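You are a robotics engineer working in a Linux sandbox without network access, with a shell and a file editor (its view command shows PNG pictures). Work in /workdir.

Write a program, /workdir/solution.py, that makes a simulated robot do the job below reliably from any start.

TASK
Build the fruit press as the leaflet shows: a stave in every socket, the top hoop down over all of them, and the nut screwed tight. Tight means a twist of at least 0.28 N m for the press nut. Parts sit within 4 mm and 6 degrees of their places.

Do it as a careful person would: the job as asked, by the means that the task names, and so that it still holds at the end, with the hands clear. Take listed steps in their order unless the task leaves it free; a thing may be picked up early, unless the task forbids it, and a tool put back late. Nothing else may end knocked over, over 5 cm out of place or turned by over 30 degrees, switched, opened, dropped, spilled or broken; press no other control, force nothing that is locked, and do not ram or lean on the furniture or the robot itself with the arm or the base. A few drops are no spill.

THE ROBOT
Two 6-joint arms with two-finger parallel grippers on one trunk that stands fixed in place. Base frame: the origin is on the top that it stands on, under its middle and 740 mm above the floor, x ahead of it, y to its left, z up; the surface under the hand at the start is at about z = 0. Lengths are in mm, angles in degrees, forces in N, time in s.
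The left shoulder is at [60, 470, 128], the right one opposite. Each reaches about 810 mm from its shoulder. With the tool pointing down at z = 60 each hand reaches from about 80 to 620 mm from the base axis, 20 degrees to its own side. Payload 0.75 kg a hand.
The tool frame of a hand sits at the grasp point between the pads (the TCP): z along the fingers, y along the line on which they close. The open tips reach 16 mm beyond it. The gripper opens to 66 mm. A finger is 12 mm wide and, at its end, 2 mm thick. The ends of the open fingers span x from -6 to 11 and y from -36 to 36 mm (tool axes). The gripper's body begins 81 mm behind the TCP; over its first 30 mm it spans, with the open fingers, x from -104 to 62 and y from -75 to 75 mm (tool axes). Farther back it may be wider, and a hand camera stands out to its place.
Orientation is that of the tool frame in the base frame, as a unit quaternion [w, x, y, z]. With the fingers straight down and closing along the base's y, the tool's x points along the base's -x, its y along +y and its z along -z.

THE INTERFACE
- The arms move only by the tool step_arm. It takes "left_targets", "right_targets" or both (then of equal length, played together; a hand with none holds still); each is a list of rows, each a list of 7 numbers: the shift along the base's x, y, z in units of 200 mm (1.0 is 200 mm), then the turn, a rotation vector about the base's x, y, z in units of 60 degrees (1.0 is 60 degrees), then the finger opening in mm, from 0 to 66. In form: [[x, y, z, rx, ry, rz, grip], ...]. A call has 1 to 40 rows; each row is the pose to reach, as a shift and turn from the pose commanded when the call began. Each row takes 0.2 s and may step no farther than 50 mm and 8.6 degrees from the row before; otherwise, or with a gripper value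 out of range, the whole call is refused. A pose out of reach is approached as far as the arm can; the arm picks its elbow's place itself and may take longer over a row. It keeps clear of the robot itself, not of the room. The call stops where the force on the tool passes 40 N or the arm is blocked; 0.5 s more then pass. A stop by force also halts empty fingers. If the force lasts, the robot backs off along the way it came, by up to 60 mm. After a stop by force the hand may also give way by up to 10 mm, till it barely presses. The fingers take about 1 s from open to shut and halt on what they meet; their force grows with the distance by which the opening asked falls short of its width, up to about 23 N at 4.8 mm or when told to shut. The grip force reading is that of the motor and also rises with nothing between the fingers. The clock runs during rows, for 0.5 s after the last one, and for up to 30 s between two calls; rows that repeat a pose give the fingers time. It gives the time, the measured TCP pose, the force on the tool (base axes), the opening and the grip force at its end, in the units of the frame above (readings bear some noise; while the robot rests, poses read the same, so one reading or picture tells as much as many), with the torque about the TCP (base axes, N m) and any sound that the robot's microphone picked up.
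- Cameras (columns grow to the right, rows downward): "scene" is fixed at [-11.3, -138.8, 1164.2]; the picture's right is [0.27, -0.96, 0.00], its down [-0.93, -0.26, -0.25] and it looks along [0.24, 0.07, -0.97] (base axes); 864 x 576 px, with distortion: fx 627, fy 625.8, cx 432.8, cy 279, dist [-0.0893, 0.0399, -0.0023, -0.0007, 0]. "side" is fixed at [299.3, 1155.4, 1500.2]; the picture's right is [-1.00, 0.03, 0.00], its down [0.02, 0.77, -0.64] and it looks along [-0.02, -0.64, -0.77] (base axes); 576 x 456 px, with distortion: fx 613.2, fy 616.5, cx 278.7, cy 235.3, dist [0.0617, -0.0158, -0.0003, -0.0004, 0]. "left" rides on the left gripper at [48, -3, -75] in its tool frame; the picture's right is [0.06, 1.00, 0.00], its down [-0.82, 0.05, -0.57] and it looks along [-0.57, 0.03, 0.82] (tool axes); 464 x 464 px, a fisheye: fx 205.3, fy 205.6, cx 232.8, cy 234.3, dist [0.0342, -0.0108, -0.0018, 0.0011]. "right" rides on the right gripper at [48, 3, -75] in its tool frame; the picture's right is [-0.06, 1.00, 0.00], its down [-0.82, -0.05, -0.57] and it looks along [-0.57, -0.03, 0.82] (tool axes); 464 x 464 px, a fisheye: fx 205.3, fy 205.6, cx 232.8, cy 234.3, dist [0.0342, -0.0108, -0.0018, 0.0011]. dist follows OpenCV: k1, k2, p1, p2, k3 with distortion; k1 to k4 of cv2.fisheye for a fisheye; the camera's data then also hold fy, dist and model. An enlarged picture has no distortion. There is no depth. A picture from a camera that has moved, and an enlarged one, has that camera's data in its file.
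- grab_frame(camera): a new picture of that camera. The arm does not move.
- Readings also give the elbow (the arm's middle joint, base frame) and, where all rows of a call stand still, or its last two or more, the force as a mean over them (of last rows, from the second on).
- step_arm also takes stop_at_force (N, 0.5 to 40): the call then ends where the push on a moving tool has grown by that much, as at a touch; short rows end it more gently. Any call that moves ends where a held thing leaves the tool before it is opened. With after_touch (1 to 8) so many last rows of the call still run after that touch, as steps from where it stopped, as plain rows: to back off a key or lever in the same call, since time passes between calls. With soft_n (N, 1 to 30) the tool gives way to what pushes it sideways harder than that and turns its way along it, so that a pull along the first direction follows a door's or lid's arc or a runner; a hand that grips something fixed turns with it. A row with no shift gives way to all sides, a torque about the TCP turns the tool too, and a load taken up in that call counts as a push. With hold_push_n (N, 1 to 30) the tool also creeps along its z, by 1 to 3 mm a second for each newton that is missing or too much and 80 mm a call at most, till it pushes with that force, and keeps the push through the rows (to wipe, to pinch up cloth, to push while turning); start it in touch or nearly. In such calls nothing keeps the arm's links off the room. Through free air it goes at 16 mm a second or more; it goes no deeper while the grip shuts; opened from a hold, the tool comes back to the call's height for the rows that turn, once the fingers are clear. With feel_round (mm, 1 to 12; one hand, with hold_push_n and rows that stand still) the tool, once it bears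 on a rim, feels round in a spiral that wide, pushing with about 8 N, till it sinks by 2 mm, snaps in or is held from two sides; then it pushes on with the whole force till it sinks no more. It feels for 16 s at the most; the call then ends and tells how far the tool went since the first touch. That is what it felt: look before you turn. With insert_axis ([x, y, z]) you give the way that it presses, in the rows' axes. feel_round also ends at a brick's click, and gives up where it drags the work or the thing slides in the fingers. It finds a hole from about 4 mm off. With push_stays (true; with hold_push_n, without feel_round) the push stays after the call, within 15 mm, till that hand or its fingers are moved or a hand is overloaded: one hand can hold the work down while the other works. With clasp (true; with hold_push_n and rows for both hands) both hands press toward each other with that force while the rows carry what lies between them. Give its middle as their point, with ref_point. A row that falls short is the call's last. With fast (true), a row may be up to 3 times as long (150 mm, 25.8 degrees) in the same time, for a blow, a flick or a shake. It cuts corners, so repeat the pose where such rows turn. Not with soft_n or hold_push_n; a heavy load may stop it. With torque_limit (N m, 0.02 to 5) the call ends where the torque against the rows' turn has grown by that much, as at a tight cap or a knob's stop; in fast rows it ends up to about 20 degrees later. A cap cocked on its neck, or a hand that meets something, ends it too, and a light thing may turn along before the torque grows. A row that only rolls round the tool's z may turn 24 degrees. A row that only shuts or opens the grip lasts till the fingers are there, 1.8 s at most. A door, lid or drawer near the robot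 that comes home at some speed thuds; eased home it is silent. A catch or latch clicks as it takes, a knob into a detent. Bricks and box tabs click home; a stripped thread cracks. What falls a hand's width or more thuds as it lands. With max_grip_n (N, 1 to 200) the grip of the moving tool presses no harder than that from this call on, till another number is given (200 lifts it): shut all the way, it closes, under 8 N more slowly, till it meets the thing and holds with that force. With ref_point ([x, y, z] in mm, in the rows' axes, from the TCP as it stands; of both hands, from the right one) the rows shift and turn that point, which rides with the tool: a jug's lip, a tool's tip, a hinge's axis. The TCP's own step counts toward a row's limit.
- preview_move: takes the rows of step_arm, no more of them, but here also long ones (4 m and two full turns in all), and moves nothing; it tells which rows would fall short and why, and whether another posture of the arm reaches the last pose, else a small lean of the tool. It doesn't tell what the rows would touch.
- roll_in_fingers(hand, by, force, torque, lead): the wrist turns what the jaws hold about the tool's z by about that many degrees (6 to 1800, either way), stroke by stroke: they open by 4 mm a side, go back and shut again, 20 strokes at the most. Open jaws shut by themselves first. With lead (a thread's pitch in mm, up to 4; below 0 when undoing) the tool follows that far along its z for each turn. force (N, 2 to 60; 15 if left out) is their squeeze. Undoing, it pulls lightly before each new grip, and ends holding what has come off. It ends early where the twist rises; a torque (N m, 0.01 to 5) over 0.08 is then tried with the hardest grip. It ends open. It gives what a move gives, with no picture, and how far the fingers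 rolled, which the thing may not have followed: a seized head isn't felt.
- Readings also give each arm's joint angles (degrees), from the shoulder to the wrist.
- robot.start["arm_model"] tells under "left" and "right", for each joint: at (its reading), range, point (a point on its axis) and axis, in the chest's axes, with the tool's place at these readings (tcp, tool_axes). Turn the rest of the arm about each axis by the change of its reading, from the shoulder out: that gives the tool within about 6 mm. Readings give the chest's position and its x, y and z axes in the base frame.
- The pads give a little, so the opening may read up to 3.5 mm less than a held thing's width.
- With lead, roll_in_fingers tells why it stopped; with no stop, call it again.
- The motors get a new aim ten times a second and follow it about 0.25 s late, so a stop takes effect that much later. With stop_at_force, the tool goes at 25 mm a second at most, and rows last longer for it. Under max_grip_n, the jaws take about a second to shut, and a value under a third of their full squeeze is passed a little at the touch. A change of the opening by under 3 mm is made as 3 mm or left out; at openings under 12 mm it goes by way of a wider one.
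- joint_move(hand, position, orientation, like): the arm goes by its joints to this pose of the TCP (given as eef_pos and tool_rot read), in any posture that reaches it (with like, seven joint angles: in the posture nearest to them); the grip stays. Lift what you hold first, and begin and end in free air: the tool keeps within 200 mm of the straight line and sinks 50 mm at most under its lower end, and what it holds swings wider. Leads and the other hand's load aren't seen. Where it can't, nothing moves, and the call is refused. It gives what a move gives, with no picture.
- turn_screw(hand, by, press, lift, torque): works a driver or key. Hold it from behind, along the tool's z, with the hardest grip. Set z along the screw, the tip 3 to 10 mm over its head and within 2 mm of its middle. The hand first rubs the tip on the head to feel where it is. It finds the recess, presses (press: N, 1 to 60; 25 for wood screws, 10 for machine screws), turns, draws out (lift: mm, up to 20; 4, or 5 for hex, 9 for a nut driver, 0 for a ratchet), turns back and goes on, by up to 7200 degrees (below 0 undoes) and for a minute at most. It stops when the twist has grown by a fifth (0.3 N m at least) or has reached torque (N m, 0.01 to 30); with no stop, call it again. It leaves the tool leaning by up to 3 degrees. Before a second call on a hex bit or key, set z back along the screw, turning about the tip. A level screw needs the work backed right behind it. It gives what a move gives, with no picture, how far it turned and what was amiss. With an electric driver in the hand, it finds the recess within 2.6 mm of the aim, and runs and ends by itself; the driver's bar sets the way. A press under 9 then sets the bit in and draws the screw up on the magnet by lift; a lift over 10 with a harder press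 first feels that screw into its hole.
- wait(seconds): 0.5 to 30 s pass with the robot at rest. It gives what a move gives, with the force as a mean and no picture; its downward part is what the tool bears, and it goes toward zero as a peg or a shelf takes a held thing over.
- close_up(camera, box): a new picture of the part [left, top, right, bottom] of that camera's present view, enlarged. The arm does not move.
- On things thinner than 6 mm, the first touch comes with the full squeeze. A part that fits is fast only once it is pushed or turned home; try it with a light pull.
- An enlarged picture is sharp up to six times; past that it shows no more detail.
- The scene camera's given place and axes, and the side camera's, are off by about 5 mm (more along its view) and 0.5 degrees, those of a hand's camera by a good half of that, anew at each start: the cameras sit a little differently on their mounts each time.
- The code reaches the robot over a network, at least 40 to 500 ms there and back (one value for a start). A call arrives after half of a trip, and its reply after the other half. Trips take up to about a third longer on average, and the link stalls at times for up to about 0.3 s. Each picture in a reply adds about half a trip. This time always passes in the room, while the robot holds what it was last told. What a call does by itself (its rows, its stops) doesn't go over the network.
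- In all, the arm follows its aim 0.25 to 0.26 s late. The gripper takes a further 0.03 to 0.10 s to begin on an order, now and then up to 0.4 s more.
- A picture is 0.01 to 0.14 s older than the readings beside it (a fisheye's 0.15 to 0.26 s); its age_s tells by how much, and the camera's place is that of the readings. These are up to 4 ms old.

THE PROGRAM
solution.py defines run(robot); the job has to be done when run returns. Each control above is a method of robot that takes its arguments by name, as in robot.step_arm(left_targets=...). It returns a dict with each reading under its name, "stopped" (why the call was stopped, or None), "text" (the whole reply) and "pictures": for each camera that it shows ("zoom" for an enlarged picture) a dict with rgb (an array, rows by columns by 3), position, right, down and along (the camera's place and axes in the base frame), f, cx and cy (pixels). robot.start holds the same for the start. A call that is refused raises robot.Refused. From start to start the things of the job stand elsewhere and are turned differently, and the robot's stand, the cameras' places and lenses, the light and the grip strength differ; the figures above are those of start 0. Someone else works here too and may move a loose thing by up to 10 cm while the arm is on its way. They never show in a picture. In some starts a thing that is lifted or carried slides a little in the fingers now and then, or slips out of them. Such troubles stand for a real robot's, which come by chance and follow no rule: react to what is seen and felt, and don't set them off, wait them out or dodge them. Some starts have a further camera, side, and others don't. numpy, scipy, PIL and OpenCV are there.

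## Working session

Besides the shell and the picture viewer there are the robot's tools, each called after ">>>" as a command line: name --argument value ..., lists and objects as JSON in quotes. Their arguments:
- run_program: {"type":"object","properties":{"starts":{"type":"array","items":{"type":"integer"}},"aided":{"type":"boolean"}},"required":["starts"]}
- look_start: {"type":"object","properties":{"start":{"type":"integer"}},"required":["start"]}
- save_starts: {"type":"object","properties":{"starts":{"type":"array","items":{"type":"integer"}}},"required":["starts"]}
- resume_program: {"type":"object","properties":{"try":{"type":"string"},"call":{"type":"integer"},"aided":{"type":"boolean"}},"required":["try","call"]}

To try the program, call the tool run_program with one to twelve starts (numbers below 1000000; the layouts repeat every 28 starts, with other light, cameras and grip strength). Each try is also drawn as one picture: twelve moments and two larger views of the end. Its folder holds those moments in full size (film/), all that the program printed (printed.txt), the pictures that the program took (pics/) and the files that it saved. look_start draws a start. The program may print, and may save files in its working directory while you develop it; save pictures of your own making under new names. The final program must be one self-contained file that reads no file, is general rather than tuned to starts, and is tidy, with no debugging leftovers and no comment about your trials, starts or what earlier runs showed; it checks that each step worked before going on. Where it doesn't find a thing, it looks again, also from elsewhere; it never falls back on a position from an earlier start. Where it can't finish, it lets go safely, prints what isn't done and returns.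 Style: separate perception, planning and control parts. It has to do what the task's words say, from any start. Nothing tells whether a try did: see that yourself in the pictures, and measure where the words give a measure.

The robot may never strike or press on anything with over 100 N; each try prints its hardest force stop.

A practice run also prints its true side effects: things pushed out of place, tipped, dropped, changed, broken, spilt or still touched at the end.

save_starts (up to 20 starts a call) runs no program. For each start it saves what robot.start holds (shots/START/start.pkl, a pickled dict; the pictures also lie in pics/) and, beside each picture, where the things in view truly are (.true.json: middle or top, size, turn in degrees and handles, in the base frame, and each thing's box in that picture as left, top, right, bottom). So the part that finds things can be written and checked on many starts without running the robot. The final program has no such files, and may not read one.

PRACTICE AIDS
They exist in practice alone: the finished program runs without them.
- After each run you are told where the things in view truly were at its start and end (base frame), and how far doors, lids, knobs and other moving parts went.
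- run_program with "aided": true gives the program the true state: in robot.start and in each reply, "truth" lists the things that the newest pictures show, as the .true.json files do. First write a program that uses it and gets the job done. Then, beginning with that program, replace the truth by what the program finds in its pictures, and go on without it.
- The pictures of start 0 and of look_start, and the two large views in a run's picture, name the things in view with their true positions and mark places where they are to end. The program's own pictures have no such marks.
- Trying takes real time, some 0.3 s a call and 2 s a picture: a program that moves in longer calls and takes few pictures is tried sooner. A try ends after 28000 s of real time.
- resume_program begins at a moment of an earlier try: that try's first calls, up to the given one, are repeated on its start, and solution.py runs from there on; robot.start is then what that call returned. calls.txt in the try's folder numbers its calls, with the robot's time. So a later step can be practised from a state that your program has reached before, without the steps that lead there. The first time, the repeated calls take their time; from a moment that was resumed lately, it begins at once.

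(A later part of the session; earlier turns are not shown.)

```bash
cd /workdir; cat src/52_moves.py
```

```text
# =============================================================================
# Planning: what stands where, and which arm takes it how
# =============================================================================

RELAY_COST = 10.0
WORK_AREA = (110, 600), (-480, 481)
SAFE_AREA = (20, 590), (-520, 520)
MEETING_POINTS = (260, 0, 400), (360, 0, 400)
BROAD_END = (-98, 23, -92), (-98, -23, -92), (0, 77, -87), (0, -77, -87)


class Grasp:
    """A way to hold a part, width thick there, with the opening to come with.

    The pads meet at the point, with the tool turned by R in the part's frame.
    """

    def __init__(self, point, R, width, gape, cost):
        self.tool = pose(np.asarray(point, float) - R @ PAD, R)
        self.width, self.gape, self.release, self.cost = width, gape, min(width + 8, gape), cost


def grasps(point, width, gape, sides, tilts):
    """Grasps from above that close along the given headings.  With a positive tilt the hand leans back to its camera's side."""
    return [Grasp(point, about_z(side - 90) @ about_y(-tilt) @ FINGERS_DOWN, width, gape, abs(tilt - 5) / (12 if tilt >= 0 else 8))
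            for side in sides for tilt in tilts]


def pinches(point, axis, width, angles, short=0.0, cost=3.0, slack=16.0):
    """Grasps that close along an axis, coming from these angles round it and stopping a little short of the point."""
    frame = {"x": about_z(-90), "y": np.eye(3), "z": turn((90, 0, 0)) @ about_y(90)}[axis]
    tools = [frame @ about_y(angle) @ about_z(roll) @ FINGERS_DOWN for angle in angles for roll in (0, 180)]
    return [Grasp(point - R[:, 2] * short, R, width, min(width + slack, 66), cost) for R in tools]


GRASPS = {
    STRAINER: grasps((0, 0, 10.5), 28, 56, [90], (-20, 0, 10, 20, 30)),
    LOWER_HOOP: grasps((67, 0, 12), 3.2, 28, [0, 180], (0, 10, 20, 30, 40)),
    STAVE: grasps((0, 0, STAVE_LENGTH - 11), 10, 26, [0], (-50, -20, -10, 0, 10, 20, 30, 40, 50))
    + grasps((0, 0, STAVE_LENGTH - 7), 28, 44, [90], (20, 35))
    + grasps((2, 0, STAVE_LENGTH - 11), 28, 46, [90], (-60, -50))
    + grasps((-2, 0, STAVE_LENGTH - 11), 28, 46, [90], (50, 60)),
    TOP_HOOP: grasps((58.4, 0, 10), 20, 46, [0, 180], (0, 10, 20, 30, 40)),
    PLATE: grasps((0, 0, 20), 42, 66, [90], (-20, 0, 10, 20, 30)),
    BLOCK: grasps((0, 0, 31), 40, 66, [90], range(-40, 41, 10)) + grasps((0, 0, 31), 40, 52, [90], (-50, -40, -20, 0, 20, 40, 50)),
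    WASHER: grasps((0, 0, 6.5), 38, 62, [90], (-30, -15, 0, 10, 20, 30)) + grasps((0, 0, 6.5), 38, 50, [90], (-30, -15, 30)),
    NUT: grasps((0, 0, 13), 32, 60, [90], range(-30, 31, 10)) + grasps((0, 0, 13), 32, 60, [60, 120], (-20, 0, 20)),
}
QUARTER_ROUND, HALF_ROUND, ASLANT = range(0, 91, 15), range(0, 181, 15), range(-60, 61, 20)
PINCHES = {
    STRAINER: pinches((0, 0, 10), "y", 28, (0, 15, 30, 45), 1) + pinches((38, 0, 1.5), "z", 3, ASLANT)
    + pinches((25, 0, 0), "x", 42, (170, 180, 190), 1, cost=5, slack=9),
    LOWER_HOOP: pinches((67, 0, 12), "x", 3.2, range(-45, 46, 15), slack=22) + pinches((67, 0, 10), "z", 20, ASLANT, -2),
    STAVE: [grasp for z, cost in ((55, 3), (78, 3.5), (101, 4)) for axis, width in (("x", 10), ("y", 28))
            for grasp in pinches((0, 0, z), axis, width, QUARTER_ROUND, 1.5, cost)],
    TOP_HOOP: pinches((58.4, 0, 9.5), "x", 20, (-35, -18, 0, 18, 35, 145, 162, 180, 198, 215), slack=24)
    + pinches((60, 0, 9.5), "z", 19, ASLANT),
    PLATE: pinches((0, 0, 19), "y", 42, (0, 15, 30, 45), 1, slack=24) + pinches((36, 0, 6), "z", 12, ASLANT)
    + pinches((24.5, 0, 0), "x", 40, (170, 180, 190), 0.5, cost=5, slack=9),
    BLOCK: pinches((0, 0, 19.5), "y", 40, QUARTER_ROUND, 8, slack=22) + pinches((0, 0, 19.5), "z", 39, QUARTER_ROUND, 10, slack=22),
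    WASHER: pinches((0, 0, 4.5), "y", 38, QUARTER_ROUND, 1.5) + pinches((12, 0, 4.5), "z", 9, [0]),
    NUT: pinches((0, 0, 11), "y", 32, HALF_ROUND, 5, slack=24) + pinches((0, 0, 11), "z", 22, (60, 90, 120), 8),
}


class Thing:
    """A thing with its pose, if that is known, and the seat that it is at, if any."""

    def __init__(self, kind, seat=None):
        self.kind, self.seat = kind, seat
        self.pose = self.last_pose = None
        self.fitted = self.handled = False
        self.misses = 0

    @property
    def is_astray(self):
        """Whether it has fallen over, or onto something."""
        return not self.seat and not (is_upright(self.pose) and self.pose[2, 3] < 12)


class Seat:
    """A place for a part on the press or a rack, or else on the table.  From the height entry on, its way down is guided."""

    def __init__(self, kind, base, offset, entry=0.0):
        self.kind, self.base, self.offset = kind, base, offset
        self.depth = entry - offset[2, 3]
        self.on_spindle = entry == SPINDLE_TOP
        self.period = 0 if kind is NUT or not base else kind.period

    @property
    def pose(self):
        return self.base.pose @ self.offset if self.base else self.offset

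    @property
    def poses(self):
        """The poses in which a part may be left here."""
        if self.base or is_upright(self.offset):
            return turned(self.pose, self.period)
        return [nudged(T, (0, 0, yaw, 0, 0, 0), self.kind.middle(T))
                for T in turned(self.offset, self.kind.period or 360) for yaw in (0, 180)]

    def misfit(self, T):
        """How far a pose is off this seat: above 1 it does not sit properly."""
        off = inverse(self.pose) @ T
        yaw = wrap(yaw_of(off), self.period) if self.period else 0
        side = norm(self.kind.middle(off)[:2])
        return max(side / 4, off[2, 3] / 4.5, lean_of(off) / (4.5 if self.kind is STAVE else 3), abs(yaw) / 3.5)

    def holds(self, T):
        """Whether a part at this pose has passed the entry."""
        off = inverse(self.pose) @ T
        return norm(off[:2, 3]) < 5 and -15 < off[2, 3] < max(self.depth - 5, 4) and lean_of(off) < 15


def leaflet_steps(press):
    """The seats, step by step."""
    def seat(kind, z, entry=SPINDLE_TOP, yaw=0.0, radius=0.0):
        return Seat(kind, press, upright(0, 0, z, yaw) @ upright(radius, 0), entry)

    staves = [seat(STAVE, FLOOR, SOCKET_TOP + 2, 36 * k, STAVE_CIRCLE) for k in range(-2, 8)]
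    return [[seat(STRAINER, FLOOR)], [seat(LOWER_HOOP, 62, COLLAR_TOP + 1)], staves[:5], staves[5:],
            [seat(TOP_HOOP, 134.5, FLOOR + STAVE_LENGTH)], [seat(PLATE, 55)], [seat(BLOCK, 80, yaw=90)], [seat(BLOCK, 119)],
            [seat(WASHER, 158)], [seat(NUT, THREAD_START)]]


class World:
    """What is known of the things on the table."""

    def __init__(self, arms):
        self.arms = arms
        self.fixed = fixtures(arms[0].linkage.shoulder)
        self.things = [Thing(kind) for kind in STOCK]
        self.press = self.things[0]
        self.steps = leaflet_steps(self.press)
        self.seats = [seat for step in self.steps for seat in step]
        self.mishaps = collections.Counter()

    def other(self, arm):
        return self.arms[arm is self.arms[0]]

    def place(self, thing, T):
        """Notes where a thing stands.  A rack that is newly found brings its staves."""
        if thing.kind is RACK:
            thing.kind = EMPTY_RACK
            for x in RACK_SLOTS:
                self.seats.append(Seat(STAVE, thing, upright(x, 0, RACK_FLOOR), RACK_TOP))
                self.things.append(Thing(STAVE, self.seats[-1]))
        elif thing.kind is EMPTY_RACK and thing.pose is None:
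            T = max(turned(T, 180), key=lambda U: U[:3, 0] @ thing.last_pose[:3, 0])
        for rider in self.riders(thing):
            rider.pose = T @ (rider.seat.offset if rider.pose is None else inverse(thing.pose) @ rider.pose)
        thing.pose = T

    def place_fallen(self, thing, T):
        """Notes where a part has come to rest: in a seat, or else on top of what bears it."""
        T = thing.kind.righted(T)
        thing.seat = next((seat for seat in self.vacant(thing.kind) if seat.holds(T)), None)
        points, obstacles = carry(T, part_skin(thing.kind)), self.obstacles(thing)
        rise = next((rise for rise in range(9) if thing.seat or clearance(points + UP * rise, obstacles) > -1), 0)
        thing.pose = shifted(T, UP * rise)

    def lose(self, thing):
        """Forgets where a thing is, along with what it carries."""
        for other in [thing, *self.riders(thing)]:
            other.last_pose, other.pose = other.pose, None
        thing.seat = None

    def riders(self, base):
        return [thing for thing in self.things if thing.seat and thing.seat.base is base]

    def missing(self, *kinds):
        return [thing for thing in self.things if thing.pose is None and not thing.seat and thing.kind in kinds]

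    def outline(self, thing):
        """The shape by which a thing shows in a picture, and what may hide it."""
        staves = [rider for rider in self.riders(thing) if rider.kind is STAVE and (rider.fitted or thing is not self.press)]
        if thing.kind is EMPTY_RACK:
            shape = rack_shape(tuple(stave.seat.offset[0, 3] for stave in staves))
        elif staves:
            shape = press_shape(tuple(yaw_of(stave.seat.offset) for stave in staves))
        else:
            shape = thing.kind.shape
        return shape, self.obstacles(thing, *staves)

    def known(self, *without):
        return [thing for thing in self.things if thing.pose is not None and thing not in without]

    def standing(self, *without):
        return [(thing.kind.shape, thing.pose) for thing in self.known(*without)]

    def obstacles(self, *without):
        return self.fixed + self.standing(*without)

    def has_room(self, kind, T):
        """Whether a thing could stand there beside those that are known."""
        taken = [(footprint(thing.kind), thing.pose) for thing in self.known() if is_upright(thing.pose)]
        return clearance(carry(T, np.r_[thinned(part_skin(kind), 200), [UP]]), self.fixed + taken) > -8

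    def could_lie(self, kind, T):
        """Whether a lost part could be at this pose: borne by something, and not sunk into it."""
        points, obstacles = carry(T, part_skin(kind)), self.obstacles()
        gaps = np.min([shape.gap(carry(inverse(U) @ T, kind.shape.core)) for shape, U in obstacles], axis=0)
        is_borne = -12 < points[:, 2].min() and min(points[:, 2].min(), clearance(points, obstacles)) < 12
        return is_borne and np.median(gaps) > -1.5

    def is_blocked(self, seat, *without):
        """Whether a fallen part lies in the way down to a seat."""
        way = [carry(seat.pose, part_skin(seat.kind)) + UP * rise for rise in np.arange(0, max(seat.depth, 0) + 30, 5)]
        strays = [(thing.kind.shape, thing.pose) for thing in self.known(*without) if thing.is_astray]
        return clearance(np.concatenate(way), strays) < 1

    def occupant(self, seat):
        return next((thing for thing in self.things if thing.seat is seat), None)

    def filled(self, seat):
        return any(thing.seat is seat and thing.fitted for thing in self.things)

    def vacant(self, kind):
        return [seat for seat in self.seats if seat.kind is kind and seat.base.pose is not None and not self.occupant(seat)]


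class Stance:
    """One way to have a part in the hand at some place: its pose, turned as suits the arm, and how far short the hand stops."""

    def __init__(self, cost=np.inf, T=None, drop=0.0):
        self.cost, self.pose, self.drop = cost, T, drop


def strain(arm, T):
    """How awkward a tool pose is for the arm.  A sharply bent elbow or the hand's broad end may meet the shoulder."""
    q = arm.calibration.joints(T) if T[2, 2] < -0.3 or T[2, 3] > 300 else None
    room = arm.linkage.room(q)
    if room < 3:
        return np.inf
    crowding = max(0, q[2] - 152) / 2 + max(0, 130 - norm(carry(T, BROAD_END) - arm.linkage.shoulder).min()) / 5
    return 20 / room + crowding + (q[3] / 50) ** 2 + (q[5] / 100) ** 2


def best_stance(arm, poses, G, rise, opening, obstacles, drops=(0,), checks=(0,)):
    """The easiest stance with the tool at G in a part at one of the poses, from which it can go straight up by rise.

    The hand has to be clear there, and so far off it as the checks tell.
    """
    strains = [strain(arm, T @ G) for T in poses]
    strains = [max(low, strain(arm, shifted(T @ G, UP * rise))) if low < np.inf else low for low, T in zip(strains, poses)]
    points, best = hand_skin(opening), Stance()
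    for i in np.argsort(strains):
        for drop in drops:
            if strains[i] + drop / 25 >= best.cost:
                break
            T = shifted(poses[i] @ G, UP * drop)
            postures = [arm.calibration.joints(shifted(T, way_off(T) * distance)) for distance in checks]
            gap = min(0 if q is None else arm_clearance(arm, q, points, obstacles) for q in postures)
            cost = strains[i] + drop / 25 + max(0, 7 - gap) ** 2 / 8
            if gap > 1.5 and cost < best.cost:
                best = Stance(cost, poses[i], drop)
    return best


def takings(world, thing, T, choice=GRASPS):
    """For each arm and grasp with which a part can be taken from the pose T, the stance to do it in."""
    obstacles, poses, checks = world.obstacles(thing), thing.kind.alike(T), (0,) if thing.seat else (0, 20, 45)
    stances = {(arm, grasp): best_stance(arm, poses, grasp.tool, 35, grasp.gape, obstacles, checks=checks)
               for arm in world.arms for grasp in choice[thing.kind]}
    return {way: stance for way, stance in stances.items() if stance.cost < np.inf}


def ease(world, thing, T):
    """What it costs at the least to take a part from the pose T in a way in which it can be fitted."""
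    return min([np.inf] + [stance.cost for stance in takings(world, thing, T).values()])


def leaving(arm, seat, G, opening, obstacles, poses=None):
    """The stance in which to leave a part at a seat.  Along a guide it may slide the last of the way by itself."""
    drops = np.arange(0, max(min(seat.depth - 9, 75), 5) + 1, 6 if seat.depth > 30 else 2.5) if seat.base else (0,)
    return best_stance(arm, poses or seat.poses, G, max(35, seat.depth + 10), opening, obstacles, drops)


def leavings(world, seat, *without):
    """A function that gives, for an arm and a grasp, the stance in which to leave a part at a seat."""
    obstacles = world.obstacles(world.occupant(seat), *without)
    if world.is_blocked(seat, *without):
        return lambda arm, grasp: Stance()
    return functools.cache(lambda arm, grasp: leaving(arm, seat, grasp.tool, grasp.release, obstacles))


def way_out(world, arm):
    """The level shift that brings the load out from under what overhangs it."""
    def room(shift):
        return min(clearance(points + shift + UP * 6, obstacles), 5)

    points, obstacles = np.r_[carry(arm.load_pose, part_skin(arm.load.kind)), carry(arm.tool, hand_skin(arm.width))], world.obstacles()
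    shifts, snug = np.concatenate([np.zeros((1, 3))] + [circle(length, 0) for length in (12, 24, 36, 48)]), room(0) - 2
    return next(shift for shift in sorted(shifts, key=lambda shift: norm(shift) / 12 - room(shift))
                if all(room(shift * share) > snug for share in (0.2, 0.4, 0.6, 0.8)))


def best_overlook(world, kind, T):
    """The arm and posture from which a thing at the pose T shows best."""
    point, obstacles, options = kind.middle(T), world.obstacles(), []
    for arm, tilt, roll, side in itertools.product(world.arms, (0, 25), (0, 80, -80), (0, 20, -20)):
        with contextlib.suppress(Setback):
            q = overlook(arm, point, tilt, roll, side)
            if arm_clearance(arm, q, hand_skin(66), obstacles) > 15:
                shown = len(visible_edges(arm.outlook(arm.calibration.tool(q)), kind.shape, T, obstacles)[0])
                options.append((shown - 5 * strain(arm, arm.calibration.tool(q)) - abs(side) / 2, arm, q))
    if not options:
        raise Setback(f"no hand can get over the {kind.name}")
    return max(options, key=lambda option: option[0])[1:]


def vantage(world, arm, T):
    """The tool pose near T from which the press and the top of its spindle show best past the hand and its load."""
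    def worth(U):
        view, top = arm.outlook(U), carry(world.press.pose, circle(9, SPINDLE_TOP))
        clear = (view.shows(view.pixels(top), 15) & ~view.hidden(top)).mean()
        return len(visible_edges(view, PRESS.shape, world.press.pose, world.standing(world.press))[0]) + 600 * clear

    ahead = unit(T[:3, 0] * (1, 1, 0))
    shifts = [-ahead * a + np.cross(ahead, UP) * b for a in (0, 25, 40, 55) for b in (-50, -25, 0, 25, 50)]
    return shifted(T, max(shifts, key=lambda shift: worth(shifted(T, shift)) - 3 * norm(shift)))


class Move:
    """The cheapest way to carry a thing to a seat with one arm and one grasp."""

    def __init__(self, world, thing, seat, takes, leaves):
        self.thing, self.seat, self.cost = thing, seat, np.inf
        costs = {way: take.cost + way[1].cost + 2 * world.mishaps[way] for way, take in takes.items()}
        for way in sorted(costs, key=costs.get):
            if costs[way] < self.cost and costs[way] + leaves(*way).cost < self.cost:
                self.arm, self.grasp = way
                self.cost, self.take, self.leave = costs[way] + leaves(*way).cost, takes[way], leaves(*way)


def table_seats(world, thing, R, arms):
    """Free places on the table for a part that is turned by R; those that these arms reach best."""
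    kind, obstacles = thing.kind, world.obstacles(thing)
    radius, middle = kind.shape.bounds[1], R @ kind.shape.bounds[0]
    offset = np.r_[-middle[:2], -(part_skin(kind) @ R[2]).min()]
    probe = np.r_[circle(radius, 12, 24), circle(radius / 2, 12)]
    spots = sorted(table_grid(*WORK_AREA, 30).reshape(-1, 3),
                   key=lambda spot: sum(abs(norm((spot - arm.linkage.shoulder)[:2]) - 380) ** 3 for arm in arms))
    free = (spot for spot in spots if clearance(spot + probe, obstacles) > 19.9)
    return [Seat(kind, None, upright(*spot, yaw) @ pose(offset, R))
            for spot in itertools.islice(free, 0, 12, 2) for yaw in range(0, 1 if is_upright(R) else 180, 36)]


def relay(world, thing, seat, takes, leaves):
    """The first of the cheapest two moves that bring a thing to a seat by way of another place, and their cost."""
    ends = [min(takes, key=lambda way: takes[way].cost), min(itertools.product(world.arms, GRASPS[thing.kind]), key=lambda way: leaves(*way).cost)]
    options = [(None, np.inf)]
    for station in world.vacant(STAVE) if thing.kind is STAVE else table_seats(world, thing, np.eye(3), [arm for arm, _ in ends]):
        first = Move(world, thing, station, takes, leavings(world, station, thing))
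        if station is not seat and first.cost < np.inf:
            second = Move(world, thing, seat, takings(world, thing, first.leave.pose), leaves)
            options.append((first, first.cost + second.cost + RELAY_COST / 2))
    return min(options, key=lambda option: option[1])


def rescue(world, thing):
    """The move that lays a fallen part on the bare table, if possible so that it is then easy to take, and its cost."""
    takes, best = takings(world, thing, thing.pose, PINCHES), (None, np.inf)
    for (rank, R), arm in itertools.product(enumerate(thing.kind.rests), world.arms):
        own = {way: take for way, take in takes.items() if way[0] is arm}
        for station in table_seats(world, thing, R, [arm]) if own else ():
            move = Move(world, thing, station, own, leavings(world, station, thing))
            if move.cost + RELAY_COST * (0.5 + rank) < best[1] and norm((station.pose - thing.pose)[:3, 3]) > 60:
                onward = min(ease(world, thing, move.leave.pose), 3 * RELAY_COST)
                best = min(best, (move, move.cost + RELAY_COST * (0.5 + rank) + onward), key=lambda option: option[1])
    passed = [(swap, swap.cost + RELAY_COST * 1.5) for swap in swaps(world, thing, takes)] if len(thing.kind.flips) == 1 else []
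    return min([best] + passed, key=lambda option: option[1])


class Swap:
    """A move that takes a part and passes it to the other hand, which holds it from its top."""

    def __init__(self, cost, thing, way, take):
        self.cost, self.thing, self.take = cost, thing, take
        self.arm, self.grasp = way


def meeting(world, giver, kind, G, width):
    """How a part that is held with the tool at G is best passed on: the cost, the giver's posture, the other's grasp and stance."""
    taker = world.other(giver)
    facing = heading(taker.linkage.shoulder - giver.linkage.shoulder)
    poses = [pose(point, about_z(facing + yaw) @ about_y(90 + pitch) @ about_z(spin))
             for point in MEETING_POINTS for yaw in (-25, 0, 25) for pitch in (-25, 0, 25) for spin in range(0, 360, 30)]
    strains = {i: strain(giver, T @ G) for i, T in enumerate(poses)}
    best = np.inf, None, None, None
    for i in sorted(strains, key=strains.get)[:40]:
        if strains[i] >= best[0]:
            break
        q = giver.calibration.joints(poses[i] @ G)
        obstacles = world.obstacles() + arm_solids(giver, q, width + 10)
        for grasp in GRASPS[kind]:
            stance = best_stance(taker, turned(poses[i], kind.period or 30), grasp.tool, 0, grasp.gape, obstacles, checks=(0, 30))
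            if strains[i] + grasp.cost + stance.cost < best[0]:
                best = strains[i] + grasp.cost + stance.cost, q, grasp, stance
    return best


def swaps(world, thing, takes):
    costs = {way: take.cost + way[1].cost + 2 * world.mishaps[way] for way, take in takes.items()}
    for arm, grasp in sorted(costs, key=costs.get)[:6]:
        if meeting(world, arm, thing.kind, grasp.tool, grasp.width)[0] < np.inf:
            yield Swap(costs[arm, grasp], thing, (arm, grasp), takes[arm, grasp])
            return


class Shove:
    """A move along the table: the tool comes to G in the thing's frame with the fingers agape, shuts them and goes by the shift."""

    def __init__(self, arm, thing, G, gape, shift):
        self.arm, self.thing, self.G, self.gape, self.shift = arm, thing, G, gape, shift
        self.way = arm, gape, heading(shift) // 20


def slanted(asides):
    return [about_z(aside) @ about_y(-28) @ about_z(roll) @ FINGERS_DOWN for aside in asides for roll in range(0, 360, 30)]


def pushes(thing, line):
    """Tool poses, in a part's frame, with shut fingers 12 mm behind it on a line through its middle."""
    points = carry(inverse(line) @ thing.pose, part_skin(thing.kind))
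    met = points[(np.abs(points[:, 1]) < 6) & (points[:, 2] > 4), 0]
    return [inverse(thing.pose) @ line @ pose((met.min() - 12, 0, max(5.0, points[:, 2].max() / 3)) - R @ (PAD[0], 0, 16), R)
            for R in slanted((-55, -30, 0, 30, 55)) if len(met)]


def tows(thing, line):
    """Tool poses, in the nut's frame, with the pads round the knob of the wing that leads along a line."""
    knob = np.array([43 * np.sign(thing.pose[:3, 0] @ line[:3, 0]), 0, 16])
    return [pose(knob - R @ PAD, R) for R in slanted(range(0, 360, 30)) if abs(R[0, 1]) < 0.55]


def outlets(world, thing):
    """The lines along which a part can slide to where it can be taken: the cost, the yaw from its long side, the line and the length."""
    obstacles, body = world.obstacles(thing), carry(thing.pose, part_skin(thing.kind))
    middle, snug = body.mean(0), min(4.0, clearance(body, obstacles)) - 1
    long_side = heading(np.linalg.eigh(np.cov(body[:, :2].T))[1][:, 1])
    for yaw, length in itertools.product(range(0, 360, 15), (55, 85, 115)):
        line = upright(*middle[:2], 0, long_side + yaw)
        shift = line[:3, 0] * length
        if (all(low < value < high for value, (low, high) in zip(middle + shift, SAFE_AREA))
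                and all(clearance(body + shift * share, obstacles) > snug for share in (0.2, 0.4, 0.6, 0.8, 1))
                and (onward := ease(world, thing, shifted(thing.pose, shift))) < RELAY_COST):
            yield onward + length / 100, yaw, line, length


def best_shove(world, thing):
    """The cheapest push or tow that brings a part from where it cannot be taken to where it can, and its cost."""
    options, best = [], (None, np.inf)
    for cost, yaw, line, length in outlets(world, thing):
        if thing.kind is NUT and not thing.is_astray:
            options += [(cost, G, 34, line[:3, 0] * length) for G in tows(thing, line)]
        if not thing.kind.period or abs(wrap(yaw, 90)) < 20:
            options += [(cost + 3, G, 0, line[:3, 0] * (length + 12)) for G in pushes(thing, line)]
    for (cost, G, gape, shift), arm in itertools.product(sorted(options, key=lambda option: option[0]), world.arms):
        shove = Shove(arm, thing, G, gape, shift)
        cost += 2 * world.mishaps[shove.way]
        for share in (0, 0.35, 0.7, 1):
            if cost + 2 * (1 - share) < best[1]:
                obstacles, checks = (world.obstacles(thing), (0,)) if share else (world.obstacles(), (0, 25, 50))
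                cost += best_stance(arm, [shifted(thing.pose, shift * share)], G, 35, gape, obstacles, checks=checks).cost
            else:
                cost = np.inf
        best = min(best, (shove, cost), key=lambda option: option[1])
    return best


def loose(world, seats):
    """The parts that could fill these seats, by groups: what sits badly in one of them or has fallen goes first."""
    things = [thing for thing in world.known() if thing.kind is seats[0].kind and not thing.fitted]
    misfits = [thing for thing in things if thing.seat in seats]
    groups = [[thing] for thing in things if thing.is_astray] + [[thing for thing in things if not thing.is_astray]]
    return [misfits] if misfits else [group for group in groups if group]


def direct_move(world, seat, takes, leaves):
    return min((Move(world, thing, seat, takes[thing], leaves) for thing in takes), key=lambda move: move.cost)


def hardest(world, seats):
    """The seat to fill next: the hardest, while there is most choice of parts and of places to hand them over."""
    takes = {thing: takings(world, thing, thing.pose) for group in loose(world, seats) for thing in group if len(seats) > 1}
    return max(seats, key=lambda seat: direct_move(world, seat, takes, leavings(world, seat)).cost) if takes else seats[0]


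def moves_toward(world, seat, things):
    """Moves that bring one of the things to the seat or else make that possible, each with its cost in all."""
    takes = {thing: takings(world, thing, thing.pose) for thing in things}
    leaves = leavings(world, seat, *[thing for thing in things if thing.is_astray])
    move = direct_move(world, seat, takes, leaves)
    options = [(move, move.cost)]
    if move.cost > RELAY_COST:
        thing = min(takes, key=lambda thing: min([np.inf] + [take.cost + way[1].cost for way, take in takes[thing].items()]))
        if takes[thing]:
            options.append(relay(world, thing, seat, takes[thing], leaves))
        if thing.is_astray and min(cost for _, cost in options) > 2.5 * RELAY_COST:
            options.append(rescue(world, thing))
    return options


def next_move(world, seat):
    """What to do next toward filling the seat.  A part is shoved only if taking it keeps failing, or none can be taken."""
    def shoves(things):
        return ([best_shove(world, thing)] for thing in things if not thing.seat)

    groups = loose(world, [seat])
    things = [thing for group in groups for thing in group]
    for options in itertools.chain(shoves(thing for thing in things if thing.misses >= 3),
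                                   (moves_toward(world, seat, group) for group in groups), shoves(things)):
        move, cost = min(options, key=lambda option: option[1], default=(None, np.inf))
        if cost < np.inf:
            return move
    raise Impasse(f"no arm can bring a {seat.kind.name} to its place" if groups else f"no {seat.kind.name} is to be seen")
```

```bash
cd /workdir; cat src/70_job.py src/40_camera.py
```

```text
# =============================================================================
# Control: taking and leaving parts
# =============================================================================

class Handler(Finder):
    """Carries out moves, and checks each part of them."""

    def close_in(self, arm, thing, G):
        """Brings the tool from 50 mm off to the pose G in a thing's frame, measuring the thing on the way."""
        planned = thing.pose @ G
        self.locate(arm, thing, 3 if thing.is_astray else 1.5 if thing.handled else 0.5, 2.5 if thing.seat else 8)
        if differs(planned, thing.pose @ G, 12, 18):
            raise Setback(f"the {thing.kind.name} has moved")
        arm.slide(shifted(thing.pose @ G, way_off(planned) * 22), 14, rest=0)
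        arm.slide(shifted(thing.pose @ G, way_off(planned) * 2), 7)
        self.locate(arm, thing, 1 if thing.is_astray else 0.5, 1.5, 1.5)
        if differs(arm.tool, thing.pose @ G, 8, 10):
            raise Setback(f"the fingers did not get to the {thing.kind.name}")
        arm.trim(thing.pose @ G, PAD, 1.4, 1.5, 2)

    def approach(self, arm, thing, G, opening):
        """Brings the tool down to the pose G in a thing's frame."""
        self.hover(arm, shifted(thing.pose @ G, way_off(thing.pose @ G) * 50), PAD)
        arm.grip(opening)
        if thing.seat and thing.seat.base.kind is EMPTY_RACK:
            planned = thing.pose
            self.locate(arm, thing.seat.base, 0.5, 8)
            if differs(planned, thing.pose, 10, 28):
                raise Setback("the rack has moved")
        self.close_in(arm, thing, G)

    def shove(self, shove):
        arm = shove.arm
        self.world.mishaps[shove.way] += 1
        shove.thing.misses = 0
        self.approach(arm, shove.thing, shove.G, shove.gape)
        self.world.lose(shove.thing)
        start = arm.tool
        arm.grip(0)
        try:
            arm.slide(shifted(start, shove.shift), 4, free=False)
        finally:
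            arm.grip(shove.gape)
        if not shove.gape:
            arm.slide(shifted(start, UP * 8), 10, free=False)
        arm.slide(shifted(arm.tool, way_off(start) * 50), 10)

    def grab(self, arm, thing, grasp, turn_over):
        """Shuts the fingers on a part, and takes it for the arm's load."""
        arm.grasp, arm.in_hand = grasp, inverse(arm.tool) @ thing.pose @ turn_over
        arm.in_hand[1, 3] -= carry(arm.in_hand, carry(grasp.tool, PAD))[1]
        arm.grip(0)
        thing.handled = True
        if not arm.is_holding:
            arm.grip(grasp.gape)
            raise Setback(f"the {thing.kind.name} was missed")
        self.world.lose(thing)
        arm.load = thing

    def take(self, move):
        arm, thing, is_loose = move.arm, move.thing, not move.thing.seat
        turn_over = inverse(thing.pose) @ move.take.pose
        thing.misses += 1
        self.approach(arm, thing, turn_over @ move.grasp.tool, move.grasp.gape)
        self.grab(arm, thing, move.grasp, turn_over)
        thing.misses = 0
        if is_loose and (shift := way_out(self.world, arm)).any():
            arm.slide(shifted(arm.tool, shift + UP * 4), 5, free=False)
        arm.slide(shifted(arm.tool, UP * 32), 6)
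        self.see_load(arm)

    def pass_on(self, giver):
        """Passes the load to the other hand, which takes it from its top."""
        thing, taker = giver.load, self.world.other(giver)
        cost, q, grasp, stance = meeting(self.world, giver, thing.kind, inverse(giver.in_hand), giver.width)
        if cost == np.inf:
            raise Setback(f"the hands cannot meet at the {thing.kind.name}")
        turn_over = inverse(giver.calibration.tool(q) @ giver.in_hand) @ stance.pose
        taker.grip(grasp.gape)
        self.travel(giver, q)
        self.see_load(giver)
        T = giver.load_pose @ turn_over @ grasp.tool
        self.go(taker, leaning(taker, shifted(T, way_off(T) * 50), T[:3, 3])[0])
        try:
            thing.pose = giver.load_pose
            self.close_in(taker, thing, turn_over @ grasp.tool)
            self.grab(taker, thing, grasp, turn_over)
            giver.load = None
            giver.grip(giver.grasp.release)
            giver.slide(shifted(giver.tool, -20 * giver.tool[:3, 2]), 5, free=False)
        finally:
            thing.pose = None
            for arm in (giver, taker):
                arm.slide(shifted(arm.tool, -40 * arm.tool[:3, 2]), 8, free=False)
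        self.see_load(taker)

    def stance_as_held(self, arm, seat, T):
        """The stance for leaving the load at the pose T of a seat, as it now sits in the fingers."""
        stance = leaving(arm, seat, inverse(arm.in_hand), arm.grasp.release, self.world.obstacles(), [T])
        if stance.cost == np.inf:
            raise Setback(f"the {seat.kind.name} has slid in the fingers")
        return stance

    @staticmethod
    def peck(arm, seat, T):
        """Lines the load up just over its entry and lowers it by the shoulder alone, which keeps it in line."""
        entry, point = T[2, 3] + seat.depth, arm.in_hand[:3, 3]
        q = arm.calibration.joints(arm.tool_for(T, entry))
        if q is None:
            raise Setback("a pose is out of reach")
        way = arm.linkage.jacobian(q, carry(arm.linkage.tool(q), point))[3:, 1]
        down = np.eye(6)[1] / -way[2]
        ready = arm.calibration.tool(q - 6.5 * down)
        arm.slide(ready, free=False)
        arm.trim(ready, point, 0.4 if seat.on_spindle else 0.7, 3, 1.2, unit(way))
        depth = arm.load_pose[2, 3] - max(entry - 11, T[2, 3])
        arm.follow([arm.q + down * depth * share for share in (0.25, 0.5, 0.75, 1)], free=False)
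        return seat.depth < 8 or arm.load_pose[2, 3] < entry - 5

    def insert(self, arm, seat, stance):
        """Gets the load past the seat's entry, trying round the place where that is seen.  Gives the stance as it is then."""
        turn_over = inverse(seat.pose) @ stance.pose
        entry = seat.pose[2, 3] + seat.depth
        for ring in np.array([1, -1, 1.6]) * (1.3 if seat.on_spindle else 2.0):
            if seat.on_spindle:
                above = vantage(self.world, arm, arm.tool_for(seat.pose @ turn_over, entry + 26))
            else:
                above = arm.tool_for(seat.pose @ turn_over, entry + (30 if seat.kind is STAVE else 20))
            self.hover(arm, above, arm.in_hand[:3, 3])
            self.see_load(arm)
            if seat.base is not self.world.press:
                self.locate(arm, seat.base, 0.5, 4)
            elif not self.see_press(arm):
                raise Setback("the press is not seen")
            stance = Stance(stance.cost, seat.pose @ turn_over, stance.drop)
            arm.slide(arm.tool_for(stance.pose, entry + (24 if seat.kind is STAVE else 16)), 15)
            for offset in [np.zeros(3), *circle(ring, 0, 3)]:
                if differs(arm.grasp.tool, inverse(arm.in_hand), 4, 4):
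                    stance = self.stance_as_held(arm, seat, stance.pose)
                if self.peck(arm, seat, shifted(stance.pose, offset)):
                    return stance
                arm.slide(shifted(arm.tool, UP * 10), free=False)
                self.see_load(arm)
        raise Setback(f"the {seat.kind.name} does not go in")

    def release(self, arm, T, seat=None):
        """Opens the fingers, takes the part to be at the pose T and lifts the hand off it."""
        thing, arm.load = arm.load, None
        thing.pose, thing.seat = T, seat
        arm.grip(arm.grasp.release)
        arm.slide(shifted(arm.tool, way_off(arm.tool) * 24), 6)

    def leave(self, arm, seat, stance):
        """Leaves the load at a seat and sees how it sits."""
        thing = arm.load
        if seat.base:
            stance = self.insert(arm, seat, stance)
        else:
            self.hover(arm, arm.tool_for(stance.pose, stance.pose[2, 3] + 25), arm.in_hand[:3, 3])
        height = stance.pose[2, 3] + (stance.drop or (-1.5 if seat.base else -3))
        arm.slide(arm.tool_for(stance.pose, height), 8, free=False)
        if not arm.is_holding:
            raise Setback(f"the {thing.kind.name} has slipped out of the fingers")
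        if seat.base and arm.load_pose[2, 3] > height + 12:
            raise Setback(f"the {thing.kind.name} sticks on its way down")
        self.release(arm, stance.pose, seat if seat.base else None)
        self.locate(arm, thing, 1.5, 1.5 if seat.base else 4, 5)

    def put_down(self, arm):
        """Frees the hand of its load: in a rack if it can, else on the table, else where it is."""
        thing, world = arm.load, self.world
        arm.grip(0)
        thing.last_pose, place = arm.load_pose, arm.load_pose[:3, 3]
        seats = [seat for seat in world.vacant(STAVE) if thing.kind is STAVE and seat.base is not world.press]
        seats = sorted(itertools.filterfalse(world.is_blocked, seats), key=lambda seat: norm(seat.pose[:3, 3] - place))[:4]
        for R in (*thing.kind.rests, arm.load_pose[:3, :3]):
            seats += table_seats(world, thing, R, [arm])
        for seat in seats:
            if not arm.load or not arm.is_holding:
                break
            stance = leaving(arm, seat, inverse(arm.in_hand), arm.grasp.release, world.obstacles())
            if stance.cost < np.inf:
                with contextlib.suppress(*TROUBLES):
                    self.leave(arm, seat, stance)
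        if arm.load:
            thing.last_pose, arm.load = arm.load_pose, None
            arm.grip(arm.grasp.release)

    def free_hands(self):
        for arm in self.arms:
            if arm.load:
                self.put_down(arm)


# =============================================================================
# Control: the job
# =============================================================================

TIGHT = 0.7


class Builder(Handler):
    """Works through the leaflet's steps."""

    def __init__(self, robot):
        super().__init__(robot)
        self.doubts, self.is_tight = [], False

    def inspect(self, seat):
        """Looks from above at a part that is at a seat, to see whether it sits properly."""
        thing, arm = self.world.occupant(seat), self.nearest(seat.pose[:3, 3])
        self.travel(arm, overlook(arm, seat.pose[:3, 3] * (1, 1, 0) + UP * 45, 10))
        arm.grip(66)
        self.see_press(arm)
        self.locate(arm, thing, 1.5, 2, 5)
        thing.fitted = seat.misfit(thing.pose) < 1

    def advance(self, seat):
        """Takes the next step toward filling a seat."""
        world = self.world
        self.find(world.missing(seat.kind, *((RACK, EMPTY_RACK) if seat.kind is STAVE else ())))
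        if world.occupant(seat):
            self.inspect(seat)
            if world.filled(seat):
                return
        move = next_move(world, seat)
        if isinstance(move, Shove):
            return self.shove(move)
        try:
            self.take(move)
            if isinstance(move, Swap):
                self.pass_on(move.arm)
                return self.free_hands()
            self.leave(move.arm, move.seat, move.leave)
        except Setback:
            if move.arm.load or move.thing.pose is not None:
                world.mishaps[move.arm, move.grasp] += 1
            raise
        move.thing.fitted = move.seat is seat and seat.misfit(move.thing.pose) < 1

    def persist(self, action, is_done, tries):
        """Repeats an action till it has done its work.  After a setback it frees the hands and looks the table over."""
        while tries > 0:
            tries -= 1
            try:
                action()
            except TROUBLES as setback:
                print(f"Setback: {setback}")
                tries -= 4 * isinstance(setback, Impasse)
                self.free_hands()
                with contextlib.suppress(*TROUBLES):
                    self.review()
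            if is_done():
                return True
        return False

    def fill(self, seat):
        """Fills a seat.  A part that is in but won't sit quite properly is left so, and noted."""
        if not self.persist(lambda: self.advance(seat), lambda: self.world.filled(seat), 14):
            thing = self.world.occupant(seat)
            if not thing or not seat.holds(thing.pose):
                raise Setback(f"the {seat.kind.name} could not be fitted")
            thing.fitted = True
            self.doubts.append(f"a {seat.kind.name} does not seem to sit properly")

    def see_nut(self, arm, nut):
        starts = [nut.pose @ upright(0, 0, 0, yaw) for yaw in (0, 25, -25, 50, -50, 75, -75)]
        T = self.see(arm, NUT.shape, starts, (2, 2, 6, 2, 2, 2), [(PRESS.shape, self.world.press.pose)])
        if T is None:
            raise Setback("the press nut is not seen on the spindle")
        nut.pose = flat(T, T[2, 3])

    def stroke(self, arm, nut):
        """Turns the nut by half a turn, with the open fingers against its wings.  True if it resists."""
        across = heading(arm.calibration.tool(spanner(arm, nut.pose, 42))[:3, 1])
        roll = wrap(across - yaw_of(nut.pose) - 35, 180) - 35
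        arm.follow([spanner(arm, nut.pose, 42, roll)])
        arm.follow([spanner(arm, nut.pose, height, roll) for height in (34, 26, 19, 13)])
        resists = False
        if not arm.roll(110 - arm.q[5], torque_limit=0.15):
            for _ in range(16):
                resists = arm.twist > TIGHT
                if resists or not arm.roll(2.0):
                    break
        nut.pose = upright(*nut.pose[:3, 3], heading(arm.tool[:3, 1]) - 32)
        arm.roll(arm.q[5] - arm.command[5] - 12)
        arm.follow([spanner(arm, nut.pose, height, arm.q[5]) for height in (19, 26, 34, 42)])
        return resists

    def tighten(self):
        """Screws the nut down till its twist rises, and sees that it has come down on the washer."""
        nut = self.world.occupant(self.world.steps[-1][0])
        arm = self.nearest(nut.pose[:3, 3])
        self.travel(arm, spanner(arm, nut.pose, 42))
        arm.grip(42)
        self.see_press(arm)
        self.see_nut(arm, nut)
        for _ in range(20):
            resists = self.stroke(arm, nut)
            self.see_nut(arm, nut)
            if resists:
                self.is_tight = nut.pose[2, 3] < NUT_SEAT + 5
                return

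    def survey(self):
        self.find(self.world.missing(*STOCK))
        if self.world.press.pose is None:
            raise Setback("the press is not to be seen")
        for arm in self.arms:
            self.calibrate(arm)

    def build(self):
        if not self.persist(self.survey, lambda: all(arm.calibration.is_made for arm in self.arms), 3):
            raise Setback("the arms could not take their bearings")
        for step in self.world.steps:
            while seats := [seat for seat in step if not self.world.filled(seat)]:
                self.fill(hardest(self.world, seats))
        self.persist(self.tighten, lambda: self.is_tight, 4)

    def withdraw(self):
        """Leaves both hands empty and clear of the work."""
        self.free_hands()
        for arm in self.arms * 2:
            with contextlib.suppress(Setback):
                self.park(arm)

    def undone(self):
        vacant = [f"a {seat.kind.name} is not fitted" for step in self.world.steps for seat in step if not self.world.filled(seat)]
        return vacant + self.doubts + ([] if self.is_tight else ["the press nut is not tight"])


def run(robot):
    builder = Builder(robot)
    try:
        builder.build()
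    except TROUBLES as setback:
        print(f"Stopped: {setback}")
    finally:
        builder.withdraw()
    print("\n".join(f"Not done: {item}" for item in builder.undone()) or "The press is built and its nut is tight.")
# =============================================================================
# Perception: pictures and the fit of a shape to their edges
# =============================================================================

def camera_view(robot, camera):
    """A new picture of a camera."""
    return View(robot.grab_frame(camera=camera)["pictures"][camera],
                lambda box: robot.close_up(camera=camera, box=box)["pictures"]["zoom"])


class View:
    """A picture with its lens and the pose of its camera (x right, y down, z ahead).

    zoom, if given, takes a box of the picture and gives an enlarged picture of it.
    """

    def __init__(self, picture, zoom=None):
        u, _, vt = np.linalg.svd(np.stack([picture["right"], picture["down"], picture["along"]], 1))
        self.camera = self.given = pose(picture["position"], u @ vt)
        self.image = np.asarray(picture["rgb"], np.float32)
        self.size = np.array(self.image.shape[1::-1])
        self.focal = np.array([picture["f"], picture.get("fy", picture["f"])])
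        self.centre = np.array([picture["cx"], picture["cy"]])
        self.lens, self.distortion = picture.get("model"), picture.get("dist")
        self.zoom, self.screens, self.fields = zoom, [], {}

    @property
    def eye(self):
        return self.camera[:3, 3]

    def table(self):
        return table_colour(self)

    def pixels(self, points):
        local = (np.asarray(points, float) - self.eye) @ self.camera[:3, :3]
        if self.lens == "fisheye":
            off = norm(local[..., :2]) + 1e-9
            angle = np.arctan2(off, local[..., 2]).clip(0, 1.7)
            bent = angle * np.polyval(np.r_[self.distortion[::-1], 1.0], angle ** 2)
            flat = local[..., :2] * (bent / off)[..., None]
        else:
            flat = local[..., :2] / np.maximum(local[..., 2:], 1e-3)
            if self.lens == "radial":
                k1, k2, p1, p2, k3 = self.distortion
                x, y = flat[..., 0], flat[..., 1]
                r2 = np.minimum(x * x + y * y, 2.0)
                gain = 1 + r2 * (k1 + r2 * (k2 + r2 * k3))
                flat = np.stack([x * gain + 2 * p1 * x * y + p2 * (r2 + 2 * x * x),
                                 y * gain + 2 * p2 * x * y + p1 * (r2 + 2 * y * y)], -1)
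        return flat * self.focal + self.centre

    def rays(self, pixels):
        """Directions of pixels in the camera's frame, for a lens without distortion."""
        flat = (np.asarray(pixels, float) - self.centre) / self.focal
        return unit(np.concatenate([flat, np.ones_like(flat[..., :1])], -1))

    def shows(self, pixels, margin=3):
        inside = (pixels > margin).all(-1) & (pixels < self.size - 1 - margin).all(-1)
        if self.lens == "fisheye":
            inside &= norm(pixels - self.centre) < self.size[0] / 2 - 4 - margin
        return inside

    def sample(self, pixels, image=None):
        flat = np.asarray(pixels, np.float32).clip(-1e4, 1e4)
        count = flat.size // 2
        grid = np.resize(flat, (count // 512 + 1, 512, 2))
        values = cv2.remap(self.image if image is None else image, grid, None, cv2.INTER_LINEAR, borderMode=cv2.BORDER_REPLICATE)
        return values.reshape(-1, *values.shape[2:])[:count].reshape(flat.shape[:-1] + values.shape[2:])

    def hidden(self, points, others=(), grow=1.5):
        """Which points lie behind the gripper or behind other (shape, pose) pairs."""
        hidden = np.zeros(len(points), bool)
        for shape, T in [*self.screens, *others]:
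            back = inverse(T)
            hidden |= shape.hides(carry(back, points), carry(back, self.eye), grow)
        return hidden

    def box_round(self, points):
        """The box of the picture's own shape that holds the points."""
        pixels = self.pixels(points)
        low, high = np.maximum(pixels.min(0) - 8, 0), np.minimum(pixels.max(0) + 8, self.size)
        half = self.size / 2 * np.clip(((high - low) / self.size).max(), 1 / 6, 0.8)
        middle = np.clip((low + high) / 2, half, self.size - half)
        return [int(v) for v in np.r_[middle - half, middle + half]]

    def closer(self, points):
        """A new view, enlarged on the points."""
        close = View(self.zoom(self.box_round(points)))
        close.camera, close.screens, close.table = self.camera @ inverse(self.given) @ close.given, self.screens, self.table
        return close

    def scale_at(self, point):
        """Pixels to the mm."""
        across = unit(np.cross(point - self.eye, self.camera[:3, 1]))
        return float(norm(self.pixels(point + across) - self.pixels(point)))


def visible_edges(view, shape, T, others=()):
    """The shape's edge samples that show in the view, with their pixels and normals there."""
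    eye = carry(inverse(T), view.eye)
    edges = shape.edges_from(eye)
    edges = edges[~shape.hides(edges[:, 0], eye, -0.25)]
    points = carry(T, edges[:, 0])
    pixels = view.pixels(points)
    along = view.pixels(carry(T, edges[:, 0] + 0.1 * edges[:, 1])) - pixels
    normals = unit(along[:, ::-1] * [1, -1])
    darker = view.pixels(carry(T, edges[:, 0] + 0.1 * edges[:, 2])) - pixels
    normals[(darker * normals).sum(1) < 0] *= -1
    keep = view.shows(pixels) & ~view.hidden(points, others)
    return edges[keep], pixels[keep], normals[keep]


def contrast(change, brightness):
    """How strongly a change of colour shows; hue counts more than shade."""
    shade = change.mean(-1, keepdims=True)
    return np.sqrt(shade[..., 0] ** 2 + 1.5 * ((change - shade) ** 2).sum(-1)) / (brightness + 25)


def edge_peaks(view, pixels, normals, signed, reach):
    """Places and strengths of the edges that are met along the normals."""
    offsets = np.arange(-reach - 1, reach + 1.01, 0.5)
    line = pixels[:, None] + normals[:, None] * offsets[None, :, None]
    aside = (normals[:, ::-1] * [1, -1])[:, None]
    profile = sum(view.sample(line + k * aside) for k in (-1, 0, 1)) / 3
    change = 2 * np.gradient(profile, axis=1)
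    brightness = profile.mean((1, 2))[:, None]
    strength = np.where(signed[:, None], -change[..., 0] / (brightness + 25), contrast(change, brightness))
    before, here, after = strength[:, :-2], strength[:, 1:-1], strength[:, 2:]
    peak = (here >= before) & (here > after) & (here > 0.02)
    places = offsets[1:-1] + 0.25 * (before - after) / np.minimum(before - 2 * here + after, -1e-9)
    return np.where(peak, places, 0), np.where(peak, np.minimum(here, 0.4), 0)


class Fit:
    """A shape's pose, the share of its edges that agree, and the information on a step about the pivot."""

    def __init__(self, T, support=0.0, count=0, information=np.zeros((6, 6))):
        self.pose, self.support, self.count, self.information = T, support, count, information


def fit_shape(view, shape, start, spread, reach, others=(), pivot=None, expected=None):
    """Moves the shape until its edges lie on those of the picture.

    spread gives the likely step (three turns, three shifts) from the expected
    pose, reach how many pixels off the start may be.
    """
    expected = start if expected is None else expected
    pivot = expected[:3, 3] if pivot is None else pivot
    prior = np.diag(1 / np.square(spread))
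    step = step_between(expected, start, pivot)
    reaches = [reach]
    while reaches[-1] > 2.5:
        reaches.append(max(2.0, 0.5 * reaches[-1]))
    for reach in reaches + [2.0]:
        edges, pixels, normals = visible_edges(view, shape, nudged(expected, step, pivot), others)
        if len(edges) < 12:
            return Fit(start)
        places, strengths = edge_peaks(view, pixels, normals, edges[:, 2].any(1), np.ceil(reach))

        def offsets(trial):
            return ((view.pixels(carry(nudged(expected, trial, pivot), edges[:, 0])) - pixels) * normals).sum(1)

        slopes = np.stack([offsets(step + d * 0.01) * 100 for d in np.eye(6)], 1)
        change, rows = np.zeros(6), np.arange(len(edges))
        for width in reach * np.array([0.8, 0.6, 0.45, 0.35]):
            misses = places - (slopes @ change)[:, None]
            best = (np.sqrt(strengths) * np.exp(-0.5 * (misses / (1.4 * width)) ** 2)).argmax(1)
            miss, strength = misses[rows, best], strengths[rows, best]
            weights = np.minimum(strength / 0.08, 1) / (1 + (miss / width) ** 2) ** 2 / max(1.0, width / 2) ** 2
            information = slopes.T @ (slopes * weights[:, None])
            change += np.linalg.solve(information + prior, slopes.T @ (weights * miss) - prior @ (step + change))
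        step = step + change
    agree = (np.abs(miss) < 1.0) & (strength > 0.025)
    return Fit(nudged(expected, step, pivot), agree.mean(), int(agree.sum()), information)
```

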